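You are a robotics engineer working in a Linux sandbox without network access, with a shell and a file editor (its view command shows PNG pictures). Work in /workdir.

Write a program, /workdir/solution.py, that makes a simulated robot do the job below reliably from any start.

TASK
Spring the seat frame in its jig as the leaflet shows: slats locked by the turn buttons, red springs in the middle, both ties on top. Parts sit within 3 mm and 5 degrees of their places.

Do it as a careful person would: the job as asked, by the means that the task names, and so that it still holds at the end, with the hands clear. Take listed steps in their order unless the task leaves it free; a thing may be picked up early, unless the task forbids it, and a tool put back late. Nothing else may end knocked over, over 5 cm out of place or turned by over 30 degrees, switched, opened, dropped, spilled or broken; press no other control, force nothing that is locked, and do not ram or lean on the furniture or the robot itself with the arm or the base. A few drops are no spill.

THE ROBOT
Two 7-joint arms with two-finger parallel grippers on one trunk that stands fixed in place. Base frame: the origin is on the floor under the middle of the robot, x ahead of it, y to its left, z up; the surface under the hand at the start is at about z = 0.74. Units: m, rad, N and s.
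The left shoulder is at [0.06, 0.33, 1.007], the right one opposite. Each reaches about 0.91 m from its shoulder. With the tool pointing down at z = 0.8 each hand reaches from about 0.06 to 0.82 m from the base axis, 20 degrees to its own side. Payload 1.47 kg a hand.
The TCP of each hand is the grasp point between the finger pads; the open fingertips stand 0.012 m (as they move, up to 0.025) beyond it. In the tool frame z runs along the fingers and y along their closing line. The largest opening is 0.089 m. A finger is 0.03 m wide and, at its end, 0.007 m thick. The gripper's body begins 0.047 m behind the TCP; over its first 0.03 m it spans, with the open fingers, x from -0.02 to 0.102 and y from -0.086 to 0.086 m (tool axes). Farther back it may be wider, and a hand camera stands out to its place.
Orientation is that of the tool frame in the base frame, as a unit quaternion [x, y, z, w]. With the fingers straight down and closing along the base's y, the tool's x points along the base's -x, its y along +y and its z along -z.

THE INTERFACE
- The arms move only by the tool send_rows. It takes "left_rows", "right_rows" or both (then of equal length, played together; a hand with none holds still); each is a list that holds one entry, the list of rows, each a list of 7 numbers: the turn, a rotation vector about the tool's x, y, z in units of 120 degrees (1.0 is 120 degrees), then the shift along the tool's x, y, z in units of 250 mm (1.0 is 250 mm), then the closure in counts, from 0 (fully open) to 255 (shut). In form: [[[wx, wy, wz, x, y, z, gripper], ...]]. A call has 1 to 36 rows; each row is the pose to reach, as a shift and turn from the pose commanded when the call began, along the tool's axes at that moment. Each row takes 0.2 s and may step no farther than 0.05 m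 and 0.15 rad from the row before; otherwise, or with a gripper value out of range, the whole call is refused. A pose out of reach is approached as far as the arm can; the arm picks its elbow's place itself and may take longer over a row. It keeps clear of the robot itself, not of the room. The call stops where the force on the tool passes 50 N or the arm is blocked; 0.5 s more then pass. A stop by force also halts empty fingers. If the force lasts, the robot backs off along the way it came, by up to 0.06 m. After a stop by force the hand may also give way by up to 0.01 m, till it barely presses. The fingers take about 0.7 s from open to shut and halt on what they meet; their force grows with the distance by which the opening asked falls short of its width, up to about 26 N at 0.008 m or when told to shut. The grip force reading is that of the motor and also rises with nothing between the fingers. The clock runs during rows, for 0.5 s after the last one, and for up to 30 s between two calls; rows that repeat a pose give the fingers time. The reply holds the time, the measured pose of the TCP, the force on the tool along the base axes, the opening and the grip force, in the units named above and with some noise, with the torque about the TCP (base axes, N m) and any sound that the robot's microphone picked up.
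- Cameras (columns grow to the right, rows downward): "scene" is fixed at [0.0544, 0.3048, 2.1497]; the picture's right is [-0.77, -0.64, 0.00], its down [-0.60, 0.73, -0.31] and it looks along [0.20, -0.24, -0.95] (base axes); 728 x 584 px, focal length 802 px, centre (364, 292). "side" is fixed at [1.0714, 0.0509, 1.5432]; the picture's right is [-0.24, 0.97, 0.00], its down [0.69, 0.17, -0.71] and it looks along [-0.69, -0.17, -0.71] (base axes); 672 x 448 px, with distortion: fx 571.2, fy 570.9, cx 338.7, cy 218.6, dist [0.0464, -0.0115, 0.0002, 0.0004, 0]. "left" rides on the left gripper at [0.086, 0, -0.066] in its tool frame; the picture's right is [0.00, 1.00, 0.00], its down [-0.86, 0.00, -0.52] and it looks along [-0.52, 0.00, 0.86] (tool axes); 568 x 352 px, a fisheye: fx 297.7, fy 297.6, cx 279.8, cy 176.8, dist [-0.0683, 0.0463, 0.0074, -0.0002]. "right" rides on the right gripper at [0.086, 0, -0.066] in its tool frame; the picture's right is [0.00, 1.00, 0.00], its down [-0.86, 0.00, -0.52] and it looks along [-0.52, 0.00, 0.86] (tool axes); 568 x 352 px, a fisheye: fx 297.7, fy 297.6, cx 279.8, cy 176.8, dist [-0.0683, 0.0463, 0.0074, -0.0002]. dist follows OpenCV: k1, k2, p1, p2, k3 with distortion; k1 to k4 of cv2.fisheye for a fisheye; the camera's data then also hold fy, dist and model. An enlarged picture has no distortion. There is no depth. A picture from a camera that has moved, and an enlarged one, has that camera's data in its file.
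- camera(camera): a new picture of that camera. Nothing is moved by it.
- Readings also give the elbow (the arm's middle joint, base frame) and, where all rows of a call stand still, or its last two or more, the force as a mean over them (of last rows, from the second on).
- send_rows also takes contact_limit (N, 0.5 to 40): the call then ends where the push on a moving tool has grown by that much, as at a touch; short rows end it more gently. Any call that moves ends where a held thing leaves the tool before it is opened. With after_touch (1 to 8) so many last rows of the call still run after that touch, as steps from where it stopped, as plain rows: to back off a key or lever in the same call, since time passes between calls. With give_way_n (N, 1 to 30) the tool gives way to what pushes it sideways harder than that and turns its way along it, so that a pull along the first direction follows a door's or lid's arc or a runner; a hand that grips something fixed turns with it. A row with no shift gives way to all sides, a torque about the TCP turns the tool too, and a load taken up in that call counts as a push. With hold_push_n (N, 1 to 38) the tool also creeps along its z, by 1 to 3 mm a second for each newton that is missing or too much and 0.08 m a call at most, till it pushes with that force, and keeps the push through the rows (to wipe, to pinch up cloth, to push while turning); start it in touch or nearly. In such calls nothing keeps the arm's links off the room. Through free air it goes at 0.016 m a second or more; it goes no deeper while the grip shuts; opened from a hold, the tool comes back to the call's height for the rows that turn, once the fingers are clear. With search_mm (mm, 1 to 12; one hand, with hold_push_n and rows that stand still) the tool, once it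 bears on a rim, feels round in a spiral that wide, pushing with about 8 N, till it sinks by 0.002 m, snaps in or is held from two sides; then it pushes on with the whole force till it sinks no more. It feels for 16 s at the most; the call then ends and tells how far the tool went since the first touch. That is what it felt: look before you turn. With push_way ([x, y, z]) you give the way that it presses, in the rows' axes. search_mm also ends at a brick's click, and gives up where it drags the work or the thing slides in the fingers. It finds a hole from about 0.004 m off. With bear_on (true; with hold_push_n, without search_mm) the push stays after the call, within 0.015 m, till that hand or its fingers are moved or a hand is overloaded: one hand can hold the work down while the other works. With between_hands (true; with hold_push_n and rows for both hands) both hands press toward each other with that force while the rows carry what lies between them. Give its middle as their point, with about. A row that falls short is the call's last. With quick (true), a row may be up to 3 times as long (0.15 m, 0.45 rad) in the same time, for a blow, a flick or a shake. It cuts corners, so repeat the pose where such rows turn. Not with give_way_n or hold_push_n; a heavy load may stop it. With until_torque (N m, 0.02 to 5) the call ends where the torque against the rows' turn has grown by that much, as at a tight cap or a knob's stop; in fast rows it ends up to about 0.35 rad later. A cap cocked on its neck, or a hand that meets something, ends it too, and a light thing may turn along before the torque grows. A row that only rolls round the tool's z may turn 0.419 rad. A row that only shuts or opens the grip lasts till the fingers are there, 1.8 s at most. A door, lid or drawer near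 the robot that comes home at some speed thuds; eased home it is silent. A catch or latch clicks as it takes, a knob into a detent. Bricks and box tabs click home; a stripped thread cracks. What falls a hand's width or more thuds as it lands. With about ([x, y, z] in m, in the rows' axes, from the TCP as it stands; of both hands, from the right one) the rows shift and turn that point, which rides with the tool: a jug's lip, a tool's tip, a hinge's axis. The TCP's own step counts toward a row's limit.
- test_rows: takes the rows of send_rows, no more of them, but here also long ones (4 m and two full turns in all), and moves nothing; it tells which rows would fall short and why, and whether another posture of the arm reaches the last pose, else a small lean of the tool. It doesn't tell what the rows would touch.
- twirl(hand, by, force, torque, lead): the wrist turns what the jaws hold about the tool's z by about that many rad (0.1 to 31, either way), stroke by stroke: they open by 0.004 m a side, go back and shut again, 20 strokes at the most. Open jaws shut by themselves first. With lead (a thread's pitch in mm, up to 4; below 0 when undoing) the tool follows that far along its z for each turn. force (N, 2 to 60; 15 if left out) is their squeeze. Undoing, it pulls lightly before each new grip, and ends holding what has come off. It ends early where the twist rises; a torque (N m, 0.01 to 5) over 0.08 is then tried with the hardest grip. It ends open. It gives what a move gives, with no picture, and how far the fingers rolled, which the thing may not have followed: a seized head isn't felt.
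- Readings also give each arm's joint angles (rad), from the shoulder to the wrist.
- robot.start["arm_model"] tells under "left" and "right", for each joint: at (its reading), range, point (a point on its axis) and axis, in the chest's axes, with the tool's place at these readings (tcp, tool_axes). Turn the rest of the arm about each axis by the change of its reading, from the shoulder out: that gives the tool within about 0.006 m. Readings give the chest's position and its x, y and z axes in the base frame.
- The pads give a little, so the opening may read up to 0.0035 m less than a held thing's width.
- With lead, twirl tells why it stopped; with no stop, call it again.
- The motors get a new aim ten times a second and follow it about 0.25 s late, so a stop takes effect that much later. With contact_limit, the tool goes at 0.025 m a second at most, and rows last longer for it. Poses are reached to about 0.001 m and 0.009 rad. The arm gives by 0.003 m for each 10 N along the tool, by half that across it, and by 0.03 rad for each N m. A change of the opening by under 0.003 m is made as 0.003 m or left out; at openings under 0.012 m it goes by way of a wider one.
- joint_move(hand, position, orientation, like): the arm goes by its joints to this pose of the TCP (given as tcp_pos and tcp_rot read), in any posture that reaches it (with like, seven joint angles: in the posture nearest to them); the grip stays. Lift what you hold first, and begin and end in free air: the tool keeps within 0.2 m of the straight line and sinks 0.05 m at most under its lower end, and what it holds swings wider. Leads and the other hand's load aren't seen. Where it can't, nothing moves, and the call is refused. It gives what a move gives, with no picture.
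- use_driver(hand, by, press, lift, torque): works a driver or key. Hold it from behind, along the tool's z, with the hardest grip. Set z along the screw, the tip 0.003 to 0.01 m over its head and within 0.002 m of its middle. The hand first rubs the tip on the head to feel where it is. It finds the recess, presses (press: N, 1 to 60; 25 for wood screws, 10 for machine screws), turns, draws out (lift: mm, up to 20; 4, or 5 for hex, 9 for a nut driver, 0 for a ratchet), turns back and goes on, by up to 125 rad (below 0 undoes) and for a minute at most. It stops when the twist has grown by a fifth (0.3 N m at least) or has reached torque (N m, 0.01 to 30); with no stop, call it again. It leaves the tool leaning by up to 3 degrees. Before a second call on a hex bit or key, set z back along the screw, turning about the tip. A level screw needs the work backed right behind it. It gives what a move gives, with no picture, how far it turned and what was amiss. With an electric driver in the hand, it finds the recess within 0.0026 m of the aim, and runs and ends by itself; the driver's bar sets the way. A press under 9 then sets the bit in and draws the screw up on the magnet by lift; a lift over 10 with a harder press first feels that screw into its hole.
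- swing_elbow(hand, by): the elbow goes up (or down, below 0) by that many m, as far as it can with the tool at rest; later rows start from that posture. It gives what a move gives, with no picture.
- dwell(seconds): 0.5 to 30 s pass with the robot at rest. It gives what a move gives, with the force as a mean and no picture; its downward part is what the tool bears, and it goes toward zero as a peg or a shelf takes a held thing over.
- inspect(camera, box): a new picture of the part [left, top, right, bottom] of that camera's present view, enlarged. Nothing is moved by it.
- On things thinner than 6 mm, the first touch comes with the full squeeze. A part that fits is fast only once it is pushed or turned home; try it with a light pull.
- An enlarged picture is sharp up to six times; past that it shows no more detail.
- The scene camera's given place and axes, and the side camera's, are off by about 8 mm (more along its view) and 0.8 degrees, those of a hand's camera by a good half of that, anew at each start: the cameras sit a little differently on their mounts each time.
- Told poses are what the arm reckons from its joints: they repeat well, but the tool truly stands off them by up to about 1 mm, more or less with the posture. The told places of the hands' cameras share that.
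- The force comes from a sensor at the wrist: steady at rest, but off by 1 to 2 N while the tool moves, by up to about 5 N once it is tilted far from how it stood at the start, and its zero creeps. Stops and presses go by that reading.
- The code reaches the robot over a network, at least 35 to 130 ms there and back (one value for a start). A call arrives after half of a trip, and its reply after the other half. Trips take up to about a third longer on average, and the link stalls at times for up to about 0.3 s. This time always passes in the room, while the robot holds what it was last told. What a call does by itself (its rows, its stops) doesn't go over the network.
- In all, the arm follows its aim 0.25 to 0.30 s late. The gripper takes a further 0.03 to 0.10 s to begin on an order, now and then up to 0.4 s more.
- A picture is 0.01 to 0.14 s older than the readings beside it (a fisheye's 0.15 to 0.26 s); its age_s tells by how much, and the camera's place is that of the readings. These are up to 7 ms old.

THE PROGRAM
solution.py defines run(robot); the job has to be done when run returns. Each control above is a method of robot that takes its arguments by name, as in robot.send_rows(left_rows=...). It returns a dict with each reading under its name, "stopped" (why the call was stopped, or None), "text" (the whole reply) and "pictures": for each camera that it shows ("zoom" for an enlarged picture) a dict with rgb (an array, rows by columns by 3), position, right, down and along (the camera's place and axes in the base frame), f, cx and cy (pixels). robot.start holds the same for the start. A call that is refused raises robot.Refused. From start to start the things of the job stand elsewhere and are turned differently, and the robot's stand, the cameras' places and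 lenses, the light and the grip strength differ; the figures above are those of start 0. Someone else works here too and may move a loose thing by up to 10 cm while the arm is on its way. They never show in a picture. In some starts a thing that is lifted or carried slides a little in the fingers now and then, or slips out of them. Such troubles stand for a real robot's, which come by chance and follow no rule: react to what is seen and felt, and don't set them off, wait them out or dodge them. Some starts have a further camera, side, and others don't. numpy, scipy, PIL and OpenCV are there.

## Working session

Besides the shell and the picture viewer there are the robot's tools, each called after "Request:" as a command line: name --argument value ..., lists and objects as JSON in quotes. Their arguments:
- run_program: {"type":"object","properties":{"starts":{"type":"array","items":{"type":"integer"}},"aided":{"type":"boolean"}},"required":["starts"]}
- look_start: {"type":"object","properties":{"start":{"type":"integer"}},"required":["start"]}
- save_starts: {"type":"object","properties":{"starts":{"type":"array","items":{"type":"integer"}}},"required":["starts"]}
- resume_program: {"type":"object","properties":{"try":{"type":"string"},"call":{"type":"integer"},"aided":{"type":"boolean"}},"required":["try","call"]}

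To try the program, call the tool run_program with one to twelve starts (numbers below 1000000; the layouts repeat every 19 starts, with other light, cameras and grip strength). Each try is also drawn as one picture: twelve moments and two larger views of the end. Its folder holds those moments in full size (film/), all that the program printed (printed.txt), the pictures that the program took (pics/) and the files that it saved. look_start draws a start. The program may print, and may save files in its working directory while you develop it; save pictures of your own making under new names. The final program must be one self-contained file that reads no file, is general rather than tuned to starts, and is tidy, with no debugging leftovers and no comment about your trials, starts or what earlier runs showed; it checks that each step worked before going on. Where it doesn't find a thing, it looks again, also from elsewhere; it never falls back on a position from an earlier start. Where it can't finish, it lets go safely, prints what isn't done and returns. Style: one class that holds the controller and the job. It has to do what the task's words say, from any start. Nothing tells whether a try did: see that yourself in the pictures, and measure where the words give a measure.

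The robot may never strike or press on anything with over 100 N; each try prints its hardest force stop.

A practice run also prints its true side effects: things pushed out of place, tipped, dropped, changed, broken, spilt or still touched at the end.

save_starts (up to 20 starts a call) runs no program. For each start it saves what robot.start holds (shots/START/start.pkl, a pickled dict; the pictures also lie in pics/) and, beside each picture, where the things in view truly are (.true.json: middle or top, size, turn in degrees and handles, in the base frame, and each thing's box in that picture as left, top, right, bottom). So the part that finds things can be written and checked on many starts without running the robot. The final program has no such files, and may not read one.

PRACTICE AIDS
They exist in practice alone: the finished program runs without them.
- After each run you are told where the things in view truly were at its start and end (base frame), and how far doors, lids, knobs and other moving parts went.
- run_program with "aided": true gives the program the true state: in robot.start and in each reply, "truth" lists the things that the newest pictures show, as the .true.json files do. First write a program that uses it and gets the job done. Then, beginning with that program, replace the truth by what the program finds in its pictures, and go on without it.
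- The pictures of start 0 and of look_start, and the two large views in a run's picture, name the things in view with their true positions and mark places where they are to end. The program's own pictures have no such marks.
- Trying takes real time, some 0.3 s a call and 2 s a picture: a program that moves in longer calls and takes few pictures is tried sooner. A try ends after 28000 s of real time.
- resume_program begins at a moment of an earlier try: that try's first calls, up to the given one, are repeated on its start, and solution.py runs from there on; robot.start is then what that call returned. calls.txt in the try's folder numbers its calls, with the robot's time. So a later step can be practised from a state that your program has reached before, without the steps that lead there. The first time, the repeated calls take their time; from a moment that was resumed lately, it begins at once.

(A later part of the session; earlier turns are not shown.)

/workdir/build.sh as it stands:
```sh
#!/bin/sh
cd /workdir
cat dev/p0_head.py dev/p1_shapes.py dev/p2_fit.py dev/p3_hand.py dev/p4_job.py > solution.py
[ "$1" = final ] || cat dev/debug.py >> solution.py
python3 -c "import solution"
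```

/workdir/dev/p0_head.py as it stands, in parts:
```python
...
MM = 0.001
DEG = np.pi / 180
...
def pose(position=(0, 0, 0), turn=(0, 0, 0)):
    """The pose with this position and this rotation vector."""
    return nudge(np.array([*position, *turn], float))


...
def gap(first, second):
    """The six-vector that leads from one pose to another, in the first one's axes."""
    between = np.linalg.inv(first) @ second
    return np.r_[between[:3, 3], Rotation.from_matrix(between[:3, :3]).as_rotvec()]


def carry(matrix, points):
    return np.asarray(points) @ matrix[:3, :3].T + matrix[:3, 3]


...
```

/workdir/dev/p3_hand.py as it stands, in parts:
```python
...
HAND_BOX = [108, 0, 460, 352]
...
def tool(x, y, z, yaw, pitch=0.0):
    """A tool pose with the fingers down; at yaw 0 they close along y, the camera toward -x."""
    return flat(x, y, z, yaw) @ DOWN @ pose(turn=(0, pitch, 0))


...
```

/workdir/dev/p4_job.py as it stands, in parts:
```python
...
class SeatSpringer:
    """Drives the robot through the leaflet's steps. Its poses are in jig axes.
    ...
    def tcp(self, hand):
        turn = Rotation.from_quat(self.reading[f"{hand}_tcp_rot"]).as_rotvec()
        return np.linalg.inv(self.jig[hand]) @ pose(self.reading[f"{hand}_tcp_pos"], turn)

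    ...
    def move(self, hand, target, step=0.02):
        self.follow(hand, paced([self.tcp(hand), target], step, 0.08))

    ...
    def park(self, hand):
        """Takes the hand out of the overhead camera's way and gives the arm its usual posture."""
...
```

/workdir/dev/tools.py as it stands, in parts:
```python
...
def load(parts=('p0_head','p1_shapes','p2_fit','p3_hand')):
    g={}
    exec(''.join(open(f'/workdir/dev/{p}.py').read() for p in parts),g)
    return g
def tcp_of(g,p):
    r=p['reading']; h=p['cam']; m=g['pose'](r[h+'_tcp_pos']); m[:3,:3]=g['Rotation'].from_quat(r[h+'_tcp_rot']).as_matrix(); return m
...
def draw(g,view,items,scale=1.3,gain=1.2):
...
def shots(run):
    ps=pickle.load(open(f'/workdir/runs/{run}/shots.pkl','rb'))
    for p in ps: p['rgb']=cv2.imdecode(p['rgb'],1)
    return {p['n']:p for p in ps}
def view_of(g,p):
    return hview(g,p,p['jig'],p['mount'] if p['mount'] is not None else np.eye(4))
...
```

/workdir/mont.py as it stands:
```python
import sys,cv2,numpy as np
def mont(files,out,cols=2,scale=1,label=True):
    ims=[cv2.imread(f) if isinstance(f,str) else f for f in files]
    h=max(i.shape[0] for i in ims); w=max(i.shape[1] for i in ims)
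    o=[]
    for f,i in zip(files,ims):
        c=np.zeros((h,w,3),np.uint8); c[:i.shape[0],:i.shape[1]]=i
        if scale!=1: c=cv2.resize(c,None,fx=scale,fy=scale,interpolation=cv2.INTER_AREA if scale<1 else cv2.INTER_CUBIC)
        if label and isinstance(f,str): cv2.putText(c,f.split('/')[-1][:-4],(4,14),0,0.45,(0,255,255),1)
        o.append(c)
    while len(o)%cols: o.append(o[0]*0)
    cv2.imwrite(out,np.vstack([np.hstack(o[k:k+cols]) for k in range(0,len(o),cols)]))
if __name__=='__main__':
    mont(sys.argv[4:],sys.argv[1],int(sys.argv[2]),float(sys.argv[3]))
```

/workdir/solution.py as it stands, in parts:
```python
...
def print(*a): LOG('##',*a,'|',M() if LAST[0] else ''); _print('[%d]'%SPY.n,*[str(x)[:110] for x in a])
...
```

```bash
cd /workdir && cat dev/p0_head.py dev/p1_shapes.py dev/p2_fit.py dev/p3_hand.py dev/p4_job.py > solution.py && cat >> solution.py <<'EOF'

def run(robot):
    j=SeatSpringer(robot); h='left'; out=open('log.txt','w')
    def show(tag,r,goal):
        j.reading=r
        print(tag,r['t'],np.round(gap(goal,j.tcp(h))*1e3,1).tolist(),file=out)
    j.park('right')
    for k,(x,y,z,yaw,step) in enumerate([(0.5,0.1,0.15,180,0.04),(0.5,0.1,0.12,180,0.012),(0.55,0.0,0.12,130,0.02),(0.551,0.001,0.108,130,0.01),(0.6,-0.05,0.1,90,0.02),(0.6,-0.05,0.13,90,0.012)]):
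        goal=tool(x,y,z,yaw*DEG)
        j.move(h,goal,step); show('move',j.reading,goal)
        r=robot.inspect(camera=h,box=HAND_BOX)
        if k==0: print([q for q in r],file=out)
        if h+'_tcp_pos' in r: show(' inspect',r,goal)
        p=r['pictures']['zoom']; print('  cam',np.round(carry(np.linalg.inv(j.jig[h]@j.tcp(h)),p['position'])*1e3,1),file=out)
        for i in range(3): show(' dwell',robot.dwell(seconds=0.5),goal)
        r=robot.inspect(camera=h,box=HAND_BOX)
        p=r['pictures']['zoom']; print('  cam',np.round(carry(np.linalg.inv(j.jig[h]@j.tcp(h)),p['position'])*1e3,1),file=out)
        show(' still',robot.send_rows(left_rows=[[[0]*7]]),goal)
        show(' still',robot.send_rows(left_rows=[[[0]*7]]),goal)
    out.close()
EOF
```

```text
(no output)
```

Request:
run_program --starts '[16]' --aided true

```text
start 16: the program ran to its end; ended at 50 s after 50 calls; force stops 0; side effects: none; picture: runs/012_start16/film.png
truly, at the start (base frame, m): steel spring slat middle [0.445, 0.035, 0.766], turned 0.0 degrees; steel spring slat middle [0.445, -0.195, 0.766], turned 0.0 degrees; steel spring slat middle [0.61, -0.305, 0.766], turned -90.0 degrees; steel spring slat middle [0.61, -0.385, 0.766], turned -90.0 degrees; blue coil spring middle [0.505, 0.145, 0.789], turned -90.0 degrees; blue coil spring middle [0.547, 0.23, 0.789], turned -50.0 degrees; red coil spring middle [0.465, 0.23, 0.789], turned -10.0 degrees; red coil spring middle [0.578, 0.145, 0.789], turned 30.0 degrees; red coil spring middle [0.651, 0.145, 0.789], turned 70.0 degrees; red coil spring middle [0.711, 0.23, 0.789], turned 110.0 degrees; blue coil spring middle [0.629, 0.23, 0.789], turned 150.0 degrees; blue coil spring middle [0.724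, 0.145, 0.789], turned -170.0 degrees; spring tie middle [0.6, 0.316, 0.763], turned 0.0 degrees; spring tie middle [0.6, -0.47, 0.763], turned 0.0 degrees; front right turn button middle [0.524, -0.142, 0.791], turned to -0.0 degrees (shut 0.0, open 90.0); front left turn button middle [0.524, -0.018, 0.791], turned to -0.0 degrees (shut 0.0, open 90.0)
truly, at the end (base frame, m): steel spring slat middle [0.445, 0.035, 0.766], turned 0.0 degrees; steel spring slat middle [0.445, -0.195, 0.766], turned 0.0 degrees; steel spring slat middle [0.61, -0.305, 0.766], turned -90.0 degrees; steel spring slat middle [0.61, -0.385, 0.766], turned -90.0 degrees; blue coil spring middle [0.505, 0.145, 0.789], turned -90.0 degrees; blue coil spring middle [0.547, 0.23, 0.789], turned -50.0 degrees; red coil spring middle [0.465, 0.23, 0.789], turned -10.0 degrees; red coil spring middle [0.578, 0.145, 0.789], turned 30.0 degrees; red coil spring middle [0.651, 0.145, 0.789], turned 70.0 degrees; red coil spring middle [0.711, 0.23, 0.789], turned 110.0 degrees; blue coil spring middle [0.629, 0.23, 0.789], turned 150.0 degrees; blue coil spring middle [0.724, 0.145, 0.789], turned -170.0 degrees; spring tie middle [0.6, 0.316, 0.763], turned 0.0 degrees; spring tie middle [0.6, -0.47, 0.763], turned 0.0 degrees; front left turn button middle [0.524, -0.018, 0.791], turned to -0.0 degrees (shut 0.0, open 90.0); beech seat frame middle [0.615, -0.08, 0.771], turned -90.0 degrees
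truly, parts that move: front right turn button turns from 0 (shut) to 90 (open) degrees: -0 at the start, -0 to -0 on the way, -0 at the end; front left turn button turns from 0 (shut) to 90 (open) degrees: -0 at the start, -0 to -0 on the way, -0 at the end
```

```bash
cd /workdir && ./build.sh; cat runs/012_start16/log.txt
```

```text
move 12.4 [0.0, 0.0, 0.2, 6.0, -2.0, -0.0]
['stopped', 'text', '1.16 times; it has an f, cx and cy of its own', 'truth', 'pictures']
  cam [ 87.1   0.1 -66.4]
 dwell 13.5 [-0.2, -0.2, -0.0, 6.0, -2.0, 2.0]
 dwell 14.5 [-0.2, -0.2, 0.1, 6.0, -2.0, 2.0]
 dwell 15.6 [-0.1, -0.2, -0.0, 6.0, -2.0, 2.0]
  cam [ 87.    0.  -66.3]
 still 16.4 [-0.1, -0.2, -0.0, 6.0, -2.0, 2.0]
 still 17.2 [-0.1, -0.2, -0.0, 6.0, -2.0, 2.0]
move 18.4 [0.0, -0.4, 0.4, -6.0, -4.0, 2.0]
  cam [ 86.9   0.  -66.6]
 dwell 19.5 [-0.3, -0.2, -0.1, -6.0, -2.0, 2.0]
 dwell 20.6 [-0.3, -0.2, 0.0, -6.0, -2.0, 2.0]
 dwell 21.6 [-0.3, -0.2, 0.0, -6.0, -2.0, 2.0]
  cam [ 87.2   0.1 -66.5]
 still 22.5 [-0.3, -0.2, 0.0, -6.0, -2.0, 2.0]
 still 23.3 [-0.3, -0.2, 0.0, -6.0, -2.0, 2.0]
move 26.1 [0.6, -0.4, -0.7, -0.8, -1.8, -3.5]
  cam [ 87.   -0.7 -66.4]
 dwell 27.2 [0.2, -0.4, -0.6, -0.8, -1.8, -5.3]
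 dwell 28.2 [0.2, -0.4, -0.5, -0.8, -1.8, -5.3]
 dwell 29.3 [0.2, -0.4, -0.6, -0.8, -1.8, -5.3]
  cam [ 86.9  -0.6 -66.5]
 still 30.2 [0.2, -0.4, -0.6, -0.8, -1.8, -5.3]
 still 31.0 [0.2, -0.4, -0.6, -0.8, -1.8, -5.3]
move 32.0 [0.0, 0.1, 1.0, -0.0, 0.0, 1.0]
  cam [ 87.   -0.3 -66.4]
 dwell 33.1 [0.0, 0.3, 0.5, -0.0, 0.0, 1.0]
 dwell 34.1 [0.0, 0.3, 0.6, -0.0, 0.0, 1.0]
 dwell 35.2 [0.0, 0.3, 0.5, -0.0, 0.0, 1.0]
  cam [ 87.   -0.3 -66.3]
 still 36.0 [0.0, 0.3, 0.5, -0.0, 0.0, 1.0]
 still 36.8 [0.0, 0.3, 0.5, -0.0, 0.0, 1.0]
move 39.2 [0.1, 0.4, 0.2, 4.2, 1.4, 2.8]
  cam [ 86.6  -0.8 -66.4]
 dwell 40.3 [0.0, 0.2, -0.3, 4.2, 1.4, 2.8]
 dwell 41.4 [0.0, 0.2, -0.2, 4.2, 1.4, 2.8]
 dwell 42.4 [0.0, 0.2, -0.2, 4.2, 1.4, 2.8]
  cam [ 86.6  -0.8 -66.5]
 still 43.3 [0.1, 0.2, -0.2, 4.2, 1.4, 2.8]
 still 44.1 [0.0, 0.2, -0.2, 4.2, 1.4, 2.8]
move 45.3 [0.0, -0.2, -0.6, -0.0, -2.8, 1.4]
  cam [ 86.5  -0.5 -66.5]
 dwell 46.4 [-0.1, -0.4, -0.2, -0.0, -2.8, 1.4]
 dwell 47.4 [-0.1, -0.4, -0.3, -0.0, -2.8, 1.4]
 dwell 48.5 [-0.1, -0.4, -0.2, -0.0, -2.8, 1.4]
  cam [ 86.5  -0.4 -66.5]
 still 49.4 [-0.1, -0.4, -0.3, -0.0, -2.8, 1.4]
 still 50.1 [-0.1, -0.4, -0.3, -0.0, -2.8, 1.4]
```

```bash
cd /workdir && cat > dev/v4.py <<'EOF'
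from tools import *
g=load(); ims=[]
for run,n,idx in (('011_start16',107,1),('011_start3',139,2),('011_start16',131,2),('011_start16',154,2)):
    S=shots(run); p=S[n]; v=view_of(g,p)
    c=g['project'](v,np.array([*g['BUTTONS'][idx],0.01]))[0]
    print(run,n,p['cam'],c,[g['button_angle']([v],idx) for _ in range(4)])
    im=draw(g,v,[(g['button_model'](),g['flat'](*g['BUTTONS'][idx],0,-p['buttons'][idx]))],scale=2)
    x,y=(c*2).astype(int); im=cv2.copyMakeBorder(im,200,200,200,200,0)[y:y+400,x:x+400]
    ims.append(im)
mont(ims,'/tmp/a.png',4,0.85)
EOF
cd dev && python3 v4.py;  sed -n 72,81p ../runs/011_start3/log.txt | cut -c1-150
```

```text
011_start16 107 left [263.43 303.01] [np.float64(0.049444175910377086), np.float64(0.005711485223669377), np.float64(0.0032816043044404664), np.float64(0.05984824068814765)]
011_start3 139 right [255.01 315.73] [np.float64(1.5403533703074617), np.float64(1.5399872546792865), np.float64(1.5442478383571112), np.float64(1.5464286008790897)]
011_start16 131 right [275.19 311.17] [np.float64(0.03425848098910944), np.float64(0.03583783711052935), np.float64(0.039288253731063816), np.float64(0.031468140282745916)]
011_start16 154 scene [323.52  -6.81] [None, None, None, None]
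[117 223s]   settle [0.1 0.3 0.5 -4.0 4.4 1.4]
[118 226s]   approach False [0.4 -0.4 0.0 -2.1 -7.6 1.4] F [0.0, -0.2, -0.2] j7 0.396 str 0.665
[123 234s]   frame [-0.2 1.4 -0.4 0.1 -0.1 0.1]
[123 234s]   button left 89.9 0.73 0.04 seen 1.00
[123 234s] BUTTON 2
[129 253s]   frame [2.2 0.4 0.7 0.4 -0.3 -3.4]
[129 253s]   button right 0.4 0.62 0.15 seen 1.00
[133 258s]   settle [-0.2 0.5 0.3 -0.2 1.4 -3.4]
[134 260s]   approach False [0.3 -0.5 -0.6 2.0 5.8 -1.4] F [-0.1, -0.3, -0.3] j7 -2.492 str 0.710
[139 269s] ## Setback: a button can't be made out | 0.31 0.19 seen 1.00
```

View /tmp/a.png

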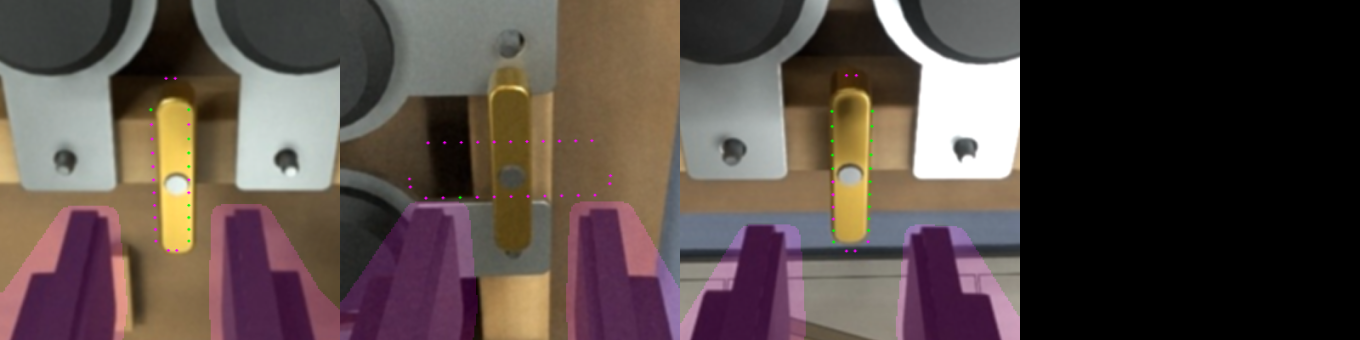

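```bash
cd /workdir && cat > dev/v5.py <<'EOF'
from tools import *
import re
g=load(); MM=1e-3; DEG=np.pi/180
def bm(piv):
    w=[g['button_model']()]
    if piv: w.append(g['wall'](g['circle'](0,0,2.8*MM,14),g['BUTTON_TOP'],15*MM,g['PIVOT'],fine=True))
    return g['joined'](w)
def ang(v,idx,frame,piv,sg):
    gs=np.array([frame@g['flat'](*g['BUTTONS'][idx],0,-a*DEG) for a in range(-4,96,4)])
    f=g['search']([v],bm(piv),gs,g['spread'](sg,(0.2,0.2,5)),count=3)[0]
    return (g['wrap'](g['heading'](frame)-g['heading'](f.pose)-np.pi/4,np.pi)+np.pi/4)/DEG,f.match
for run in ('011_start16','011_start3','011_start7','011_start0','010_start2'):
    S=shots(run); L=open(f'../runs/{run}/log.txt').read().split('\n'); idx=None
    for l in L:
        if 'BUTTON' in l: idx=int(l.split()[-1])
        if ' button left' in l or ' button right' in l or "a button can't" in l:
            n=int(l[1:].split()[0]); p=S[n]; v=view_of(g,p)
            bs=list(p['buttons']); 
            m=g['frame_model'](bs,g['SLAT_Y'])
            keep=np.linalg.norm(m.top[:,:2]-g['BUTTONS'][idx],axis=1); keep=~((m.channel==g['BRASS'])&(keep<0.028))
            m=g['Record'](**{k:a[keep] for k,a in vars(m).items()})
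            f=g['fit']([v],m,np.eye(4),g['spread']((1,1,0.6),(0.08,0.08,0.25)),3*MM)
            o=[ang(v,idx,np.eye(4),0,0.7),ang(v,idx,f.pose,0,0.7),ang(v,idx,f.pose,1,(1.2,1.2,0.5))]
            print(run[4:],n,idx,'fr %.2f %.2f'%(f.match,f.seen),(f.pose[:3,3]*1e3).round(1),' | '.join('%5.1f %.2f'%x for x in o))
EOF
cd dev && python3 v5.py
```

```text
start16 97 0 fr 0.90 0.28 [-0.2  0.4 -0.1]  -1.4 0.92 |  -1.5 0.88 |  -1.0 0.97
start16 105 0 fr 1.00 0.15 [0.1 0.2 0.2]  87.7 0.77 |  90.7 0.85 |  87.3 0.80
start16 107 1 fr 0.66 0.19 [-1.  -1.4  0.3]   3.4 0.69 |   2.7 0.73 |   1.6 0.82
start16 115 1 fr 0.98 0.18 [-0.2 -0.2  0.2]  -2.2 0.65 |  -2.3 0.65 |  -0.6 0.75
start16 125 1 fr 0.82 0.40 [0.2 1.5 0.3]  89.0 0.85 |  90.8 0.81 |  90.8 0.88
start16 131 2 fr 0.93 0.16 [-1.  -0.6 -1. ]  -0.0 0.54 |   1.9 0.81 |   2.2 0.82
start16 140 2 fr 0.65 0.32 [-2.2 -1.3 -0.8]  90.7 0.69 |  88.1 0.77 |  89.8 0.82
start16 142 3 fr 0.82 0.23 [-0.3  0.   0.2]   1.4 0.77 |   1.4 0.85 |   0.1 0.90
start16 150 3 fr 0.98 0.17 [-0.9  0.3 -0.1]  91.2 0.73 |  88.3 0.85 |  89.9 0.80
start16 162 2 fr 0.82 0.35 [-1.6 -1.  -0.5]  92.6 0.54 |  89.9 0.85 |  90.1 0.78
start16 172 2 fr 0.73 0.36 [-2.4 -0.8 -0.8]  91.6 0.58 |  88.7 0.73 |  90.1 0.80
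start3 105 0 fr 0.82 0.27 [ 0.4  1.4 -0.7]  -0.0 0.69 |  -1.9 0.73 |  -1.6 0.82
start3 112 0 fr 1.00 0.16 [-0.5  0.   0. ]  90.0 0.96 |  88.9 0.73 |  89.6 0.93
start3 114 1 fr 0.75 0.19 [ 0.1  0.7 -0.3]  -1.2 0.50 |   0.8 0.81 |   0.9 0.93
start3 123 1 fr 0.87 0.42 [-0.2  1.4 -0.3]  91.3 0.73 |  90.3 0.88 |  89.9 0.88
start3 129 2 fr 0.35 0.14 [0.7 1.7 0.5]   1.3 0.69 |   0.1 0.50 |   2.3 0.50
start3 139 2 fr 0.84 0.32 [ 0.5  0.8 -0.8]  88.0 0.73 |  88.6 0.69 |  90.3 0.82
start3 148 3 fr 0.80 0.24 [ 0.2  0.5 -0.3]   1.6 0.73 |   1.1 0.73 |   0.0 0.80
start3 156 3 fr 0.90 0.16 [-0.2  0.9 -0.4]  88.9 0.77 |  89.3 0.92 |  90.0 0.88
start7 92 0 fr 0.79 0.19 [-0.2  0.3 -0. ]  -2.8 0.81 |  -1.7 0.77 |  -1.7 0.85
start7 102 0 fr 1.00 0.15 [-0.9 -0.5 -0.4]  87.3 0.69 |  87.9 0.77 |  90.4 0.93
start7 104 1 fr 0.92 0.14 [-0.7 -0.5  0.6]   0.2 0.62 |   0.2 0.62 |  -1.7 0.72
start7 112 1 fr 0.80 0.32 [-0.3  0.3 -0.2]  87.6 0.65 |  87.6 0.69 |  88.2 0.82
start7 118 2 fr 0.93 0.17 [-0.6 -0.1 -0.3]   1.3 0.73 |  -0.0 0.69 |   1.0 0.97
start7 128 2 fr 0.83 0.33 [-1.   0.1 -0.9]  90.9 0.69 |  88.7 0.96 |  89.3 0.88
start7 130 3 fr 0.94 0.25 [-1.6 -0.4 -0.6]   0.4 0.46 |   2.4 0.73 |   2.4 0.80
start7 139 3 fr 0.90 0.17 [-0.6 -0.7  0.1]  90.8 0.81 |  88.7 0.65 |  88.8 0.90
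start0 97 0 fr 0.85 0.16 [ 0.  -0.2 -0. ]  -0.7 0.81 |   0.1 0.96 |   0.4 0.97
start0 106 0 fr 1.00 0.16 [ 0.2 -0.  -0.2]  90.1 0.77 |  89.9 0.73 |  89.8 0.82
start0 108 1 fr 0.88 0.16 [-0.6 -1.3  0.3]  -0.8 0.88 |  -1.9 0.65 |  -0.7 0.95
start0 117 1 fr 0.81 0.39 [ 0.3 -0.3  0.2]  90.8 1.00 |  90.6 1.00 |  90.9 0.85
start0 122 2 fr 0.93 0.18 [-0.3 -1.4 -0.5]   2.6 0.77 |   0.2 0.69 |   0.3 0.35
start0 129 2 fr 0.80 0.37 [ 0.4 -1.4 -0.2]  89.7 0.88 |  89.9 0.96 |  90.1 0.95
start0 131 3 fr 0.73 0.24 [ 0.3 -1.8 -0.5]   0.4 0.65 |   1.0 0.81 |   1.1 0.85
start0 138 3 fr 0.97 0.16 [-0.5 -0.8  0.5]  90.5 0.88 |  90.2 0.88 |  90.3 0.85
start2 99 0 fr 0.85 0.25 [0.1 0.7 0.1]  -0.1 0.62 |   1.8 0.69 |   1.7 0.82
start2 106 0 fr 1.00 0.16 [0.2 1.  0.2]  88.9 0.85 |  87.3 0.85 |  90.2 0.88
start2 108 1 fr 0.96 0.22 [-0.   0.2  0.2]  -3.6 0.69 |   3.3 0.85 |  -2.1 0.80
start2 118 1 fr 0.83 0.42 [ 0.   0.2 -0.1]  89.0 0.81 |  89.0 0.81 |  88.4 0.82
start2 123 2 fr 0.93 0.17 [0.9 0.1 0.3]  -0.0 0.69 |   1.1 0.85 |   0.8 0.85
start2 133 2 fr 0.80 0.35 [ 0.9  0.9 -0.1]  88.2 0.96 |  88.4 0.92 |  91.0 0.72
start2 135 3 fr 0.92 0.25 [ 0.4  1.1 -0.3]   1.4 0.46 |   3.8 0.58 |   1.7 0.88
start2 145 3 fr 0.84 0.18 [1.2 0.1 0.2]  88.0 0.81 |  87.9 0.85 |  88.4 0.93
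```

```bash
cd /workdir && cat > dev/v6.py <<'EOF'
from tools import *
g=load(); MM=1e-3; DEG=np.pi/180
for run in ('011_start16','011_start7','011_start0','010_start2'):
    S=shots(run); L=open(f'../runs/{run}/log.txt').read().split('\n'); kind=None
    for l in L:
        if 'PICK' in l: kind=l.split()[4]
        if '   frame' in l and kind in('blue','tie'):
            n=int(l[1:].split()[0]); p=S[n]; v=view_of(g,p); tcp=np.linalg.inv(p['jig'])@tcp_of(g,p)
            m=g['frame_model']([np.pi/2]*4,g['SLAT_Y']); sg=g['spread']((1,1,0.6),(0.08,0.08,0.25))
            o=[g['fit']([v],m,np.eye(4),sg,3*MM)]
            ps=list(p['parts'])+([(p['load'][0],tcp@p['load'][1])] if p['load'] else [])
            for k,T in ps:
                if k=='tie' and abs(T[1,3])<0.2: g['hide'](v,g['carry'](T,g['TIE'].body),3)
            o+=[g['fit']([v],m,np.eye(4),sg,r*MM) for r in (3,4.5)]
            print(run[4:],n,p['cam'][0],kind[0],'L' if p['load'] else ' ',' | '.join('%.2f %.2f %s'%(f.match,f.seen,(f.pose[:3,3]*1e3).round(1)) for f in o), (np.sqrt(np.diag(np.linalg.inv(o[-1].information+np.diag(sg**-2))))[:3]*1e3).round(1))
EOF
cd dev && python3 v6.py
```

```text
start16 261 r b L 0.74 0.40 [-0.5 -1.3  0.6] | 0.74 0.40 [-0.5 -1.3  0.6] | 0.74 0.40 [-0.5 -1.3  0.6] [0.2 0.2 0.2]
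start16 269 r b   0.73 0.45 [-1.2 -1.2 -0.3] | 0.73 0.45 [-1.2 -1.2 -0.3] | 0.73 0.45 [-1.1 -1.2 -0.3] [0.2 0.2 0.2]
start16 283 l b   0.88 0.06 [-0.6 -1.4  0.2] | 0.88 0.06 [-0.6 -1.4  0.2] | 0.88 0.06 [-0.7 -1.4  0.2] [0.6 0.3 0.5]
start16 294 r b L 0.61 0.68 [-0.8 -0.2  0.2] | 0.61 0.68 [-0.8 -0.2  0.2] | 0.62 0.68 [-0.9 -0.2  0.3] [0.1 0.1 0.2]
start16 302 r b   0.67 0.60 [-0.9 -1.8  0.3] | 0.67 0.60 [-0.9 -1.8  0.3] | 0.67 0.60 [-0.9 -1.8  0.3] [0.1 0.2 0.2]
start16 311 l b L 0.67 0.40 [-1.4 -1.6 -0.1] | 0.67 0.40 [-1.4 -1.6 -0.1] | 0.66 0.40 [-1.4 -1.6 -0.1] [0.2 0.2 0.2]
start16 318 l b   0.74 0.39 [-1.4 -0.9  0.1] | 0.74 0.39 [-1.4 -0.9  0.1] | 0.73 0.39 [-1.4 -1.   0.1] [0.2 0.2 0.2]
start16 325 l b L 0.56 0.39 [-1.5 -1.5  0.3] | 0.56 0.39 [-1.5 -1.5  0.3] | 0.58 0.39 [-1.6 -1.5  0.4] [0.2 0.2 0.2]
start16 331 l b   0.48 0.53 [-1.5 -1.6 -0.1] | 0.48 0.53 [-1.5 -1.6 -0.1] | 0.47 0.53 [-1.6 -1.6 -0.1] [0.2 0.2 0.2]
start16 346 r t L 0.61 0.60 [-0.5 -0.8 -0.2] | 0.55 0.28 [-0.2 -0.1 -0. ] | 0.55 0.28 [-0.2 -0.1 -0. ] [0.3 0.4 0.4]
start16 351 r t   0.64 0.63 [-2.  -1.1 -1.1] | 0.70 0.53 [-2.  -1.1 -1.2] | 0.69 0.53 [-2.  -1.1 -1.1] [0.1 0.2 0.2]
start16 361 l t L 0.47 0.60 [-0.7 -0.6  0.1] | 0.90 0.18 [-0.5 -0.6  0. ] | 0.88 0.18 [-0.5 -0.6  0. ] [0.2 0.3 0.5]
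start16 369 l t   0.38 0.62 [-2.3 -1.2  0.2] | 0.82 0.29 [-2.3 -1.2  0.2] | 0.80 0.29 [-2.3 -1.2  0.2] [0.2 0.3 0.5]
start7 215 r b L 0.73 0.42 [-0.6 -0.4 -0.1] | 0.73 0.42 [-0.6 -0.4 -0.1] | 0.73 0.42 [-0.6 -0.3 -0.1] [0.2 0.1 0.2]
start7 221 r b   0.64 0.45 [-0.9 -2.1 -0.2] | 0.64 0.45 [-0.9 -2.1 -0.2] | 0.65 0.45 [-0.9 -2.1 -0.2] [0.2 0.2 0.2]
start7 230 l b L 0.64 0.60 [-0.9  0.7 -0.5] | 0.64 0.60 [-0.9  0.7 -0.5] | 0.64 0.60 [-0.9  0.7 -0.5] [0.1 0.1 0.2]
start7 238 l b   0.68 0.62 [-0.6  0.1 -0.2] | 0.68 0.62 [-0.6  0.1 -0.2] | 0.67 0.62 [-0.6  0.1 -0.2] [0.1 0.1 0.2]
start7 245 l b L 0.44 0.49 [-0.3 -0.8  0.1] | 0.44 0.49 [-0.3 -0.8  0.1] | 0.44 0.49 [-0.3 -0.8  0.2] [0.2 0.2 0.3]
start7 250 l b   0.69 0.71 [-0.3  0.  -0.3] | 0.69 0.71 [-0.3  0.  -0.3] | 0.69 0.71 [-0.4  0.  -0.4] [0.1 0.1 0.2]
start7 261 r b L 0.60 0.66 [-0.8 -1.1 -0.1] | 0.60 0.66 [-0.8 -1.1 -0.1] | 0.62 0.66 [-0.8 -1.  -0.1] [0.1 0.1 0.2]
start7 269 r b   0.66 0.59 [-0.6 -1.2 -0.2] | 0.66 0.59 [-0.6 -1.2 -0.2] | 0.66 0.59 [-0.6 -1.2 -0.2] [0.1 0.2 0.2]
start7 283 l t L 0.66 0.53 [-0.4 -0.8  0.3] | 0.72 0.34 [-0.3 -0.8  0.2] | 0.72 0.34 [-0.3 -0.9  0.3] [0.1 0.2 0.2]
start7 288 l t   0.70 0.51 [-0.5 -0.9 -0.6] | 0.71 0.45 [-0.5 -0.9 -0.6] | 0.70 0.45 [-0.5 -1.  -0.6] [0.1 0.2 0.2]
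start7 298 r t L 0.48 0.55 [-0.5 -1.1 -0.3] | 1.00 0.12 [-0.7 -0.4 -0. ] | 1.00 0.12 [-0.6 -0.5 -0. ] [0.2 0.7 0.6]
start7 304 r t   0.44 0.63 [-0.1 -1.1  0.2] | 0.88 0.30 [-0.1 -1.1  0.1] | 0.89 0.30 [-0.  -1.1  0.1] [0.2 0.3 0.5]
start0 207 r b L 0.59 0.46 [-0.8 -1.5  0.1] | 0.59 0.46 [-0.8 -1.5  0.1] | 0.59 0.46 [-0.8 -1.5  0.2] [0.2 0.1 0.3]
start0 213 r b   0.54 0.62 [-0.5 -1.6 -0.1] | 0.54 0.62 [-0.5 -1.6 -0.1] | 0.52 0.62 [-0.5 -1.6 -0.1] [0.1 0.1 0.2]
start0 223 l b L 0.62 0.67 [-0.8 -1.   0.6] | 0.62 0.67 [-0.8 -1.   0.6] | 0.62 0.67 [-0.8 -1.   0.6] [0.1 0.1 0.2]
start0 229 l b   0.63 0.68 [ 0.8 -0.6  0.1] | 0.63 0.68 [ 0.8 -0.6  0.1] | 0.62 0.68 [ 0.8 -0.6  0.1] [0.1 0.1 0.2]
start0 236 l b L 0.64 0.41 [ 0.4 -0.7 -0.2] | 0.64 0.41 [ 0.4 -0.7 -0.2] | 0.66 0.41 [ 0.4 -0.8 -0.2] [0.2 0.2 0.3]
start0 241 l b   0.69 0.41 [ 0.1 -1.5  0. ] | 0.69 0.41 [ 0.1 -1.5  0. ] | 0.68 0.41 [ 0.1 -1.5  0. ] [0.2 0.2 0.2]
start0 248 l b L 0.72 0.32 [-0.2 -1.6  0. ] | 0.72 0.32 [-0.2 -1.6  0. ] | 0.71 0.32 [-0.2 -1.6  0. ] [0.2 0.2 0.2]
start0 253 l b   0.64 0.44 [-0.6 -1.5 -0. ] | 0.64 0.44 [-0.6 -1.5 -0. ] | 0.63 0.44 [-0.6 -1.5 -0.1] [0.2 0.2 0.2]
start0 280 l t L 0.56 0.60 [-0.5 -2.3  0. ] | 0.49 0.36 [-0.5  0.4 -0. ] | 0.50 0.36 [-0.5  0.5 -0.1] [0.1 0.4 0.3]
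start0 287 l t   0.62 0.65 [-0.2 -1.8  0.6] | 0.66 0.56 [-0.4 -1.9  0.6] | 0.64 0.56 [-0.4 -1.8  0.6] [0.1 0.2 0.2]
start0 297 r t L 0.41 0.61 [-0.6 -1.4 -0.3] | 0.82 0.12 [-0.4  0.   0. ] | 0.85 0.12 [-0.4  0.   0. ] [0.2 1.  0.6]
start0 302 r t   0.36 0.63 [-0.7 -1.3  0. ] | 0.78 0.29 [-0.7 -1.3  0. ] | 0.78 0.29 [-0.7 -1.3  0. ] [0.2 0.3 0.5]
start2 231 l b L 0.55 0.48 [0.5 1.2 0.7] | 0.55 0.48 [0.5 1.2 0.7] | 0.58 0.48 [0.5 1.2 0.7] [0.2 0.1 0.2]
start2 237 l b   0.54 0.67 [ 0.1  0.7 -0.1] | 0.54 0.67 [ 0.1  0.7 -0.1] | 0.55 0.67 [ 0.1  0.7 -0. ] [0.1 0.1 0.2]
start2 245 l b L 0.65 0.65 [1.  1.8 0.3] | 0.65 0.65 [1.  1.8 0.3] | 0.65 0.65 [1.  1.8 0.3] [0.1 0.2 0.2]
start2 251 l b   0.62 0.57 [0.1 0.7 0. ] | 0.62 0.57 [0.1 0.7 0. ] | 0.61 0.56 [0.2 0.7 0. ] [0.2 0.2 0.2]
start2 258 l b L 0.66 0.41 [ 0.1  1.2 -0. ] | 0.66 0.41 [ 0.1  1.2 -0. ] | 0.68 0.41 [ 0.1  1.2 -0.1] [0.2 0.2 0.2]
start2 263 l b   0.67 0.42 [0.5 1.1 0.4] | 0.67 0.42 [0.5 1.1 0.4] | 0.67 0.42 [0.5 1.1 0.4] [0.2 0.2 0.3]
start2 270 l b L 0.71 0.42 [0.2 1.2 0.1] | 0.71 0.42 [0.2 1.2 0.1] | 0.70 0.42 [0.2 1.2 0.1] [0.2 0.1 0.2]
start2 278 l b   0.70 0.51 [0.5 1.  0.5] | 0.70 0.51 [0.5 1.  0.5] | 0.70 0.51 [0.5 0.9 0.5] [0.1 0.1 0.2]
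start2 292 l t L 0.69 0.65 [0.5 1.  0. ] | 0.70 0.35 [0.6 1.  0. ] | 0.70 0.35 [0.6 1.  0.1] [0.2 0.3 0.3]
start2 298 l t   0.66 0.64 [0.8 1.2 0.6] | 0.67 0.62 [0.8 1.2 0.6] | 0.67 0.62 [0.8 1.2 0.7] [0.1 0.2 0.2]
start2 308 r t L 0.45 0.65 [1.3 1.6 0.1] | 0.83 0.13 [1.1 0.  0.1] | 0.82 0.12 [1.  0.  0.1] [0.2 0.9 0.6]
start2 316 r t   0.39 0.64 [0.9 1.5 0.1] | 0.95 0.21 [0.7 1.5 0.2] | 0.93 0.21 [0.7 1.5 0.2] [0.2 0.3 0.5]
```

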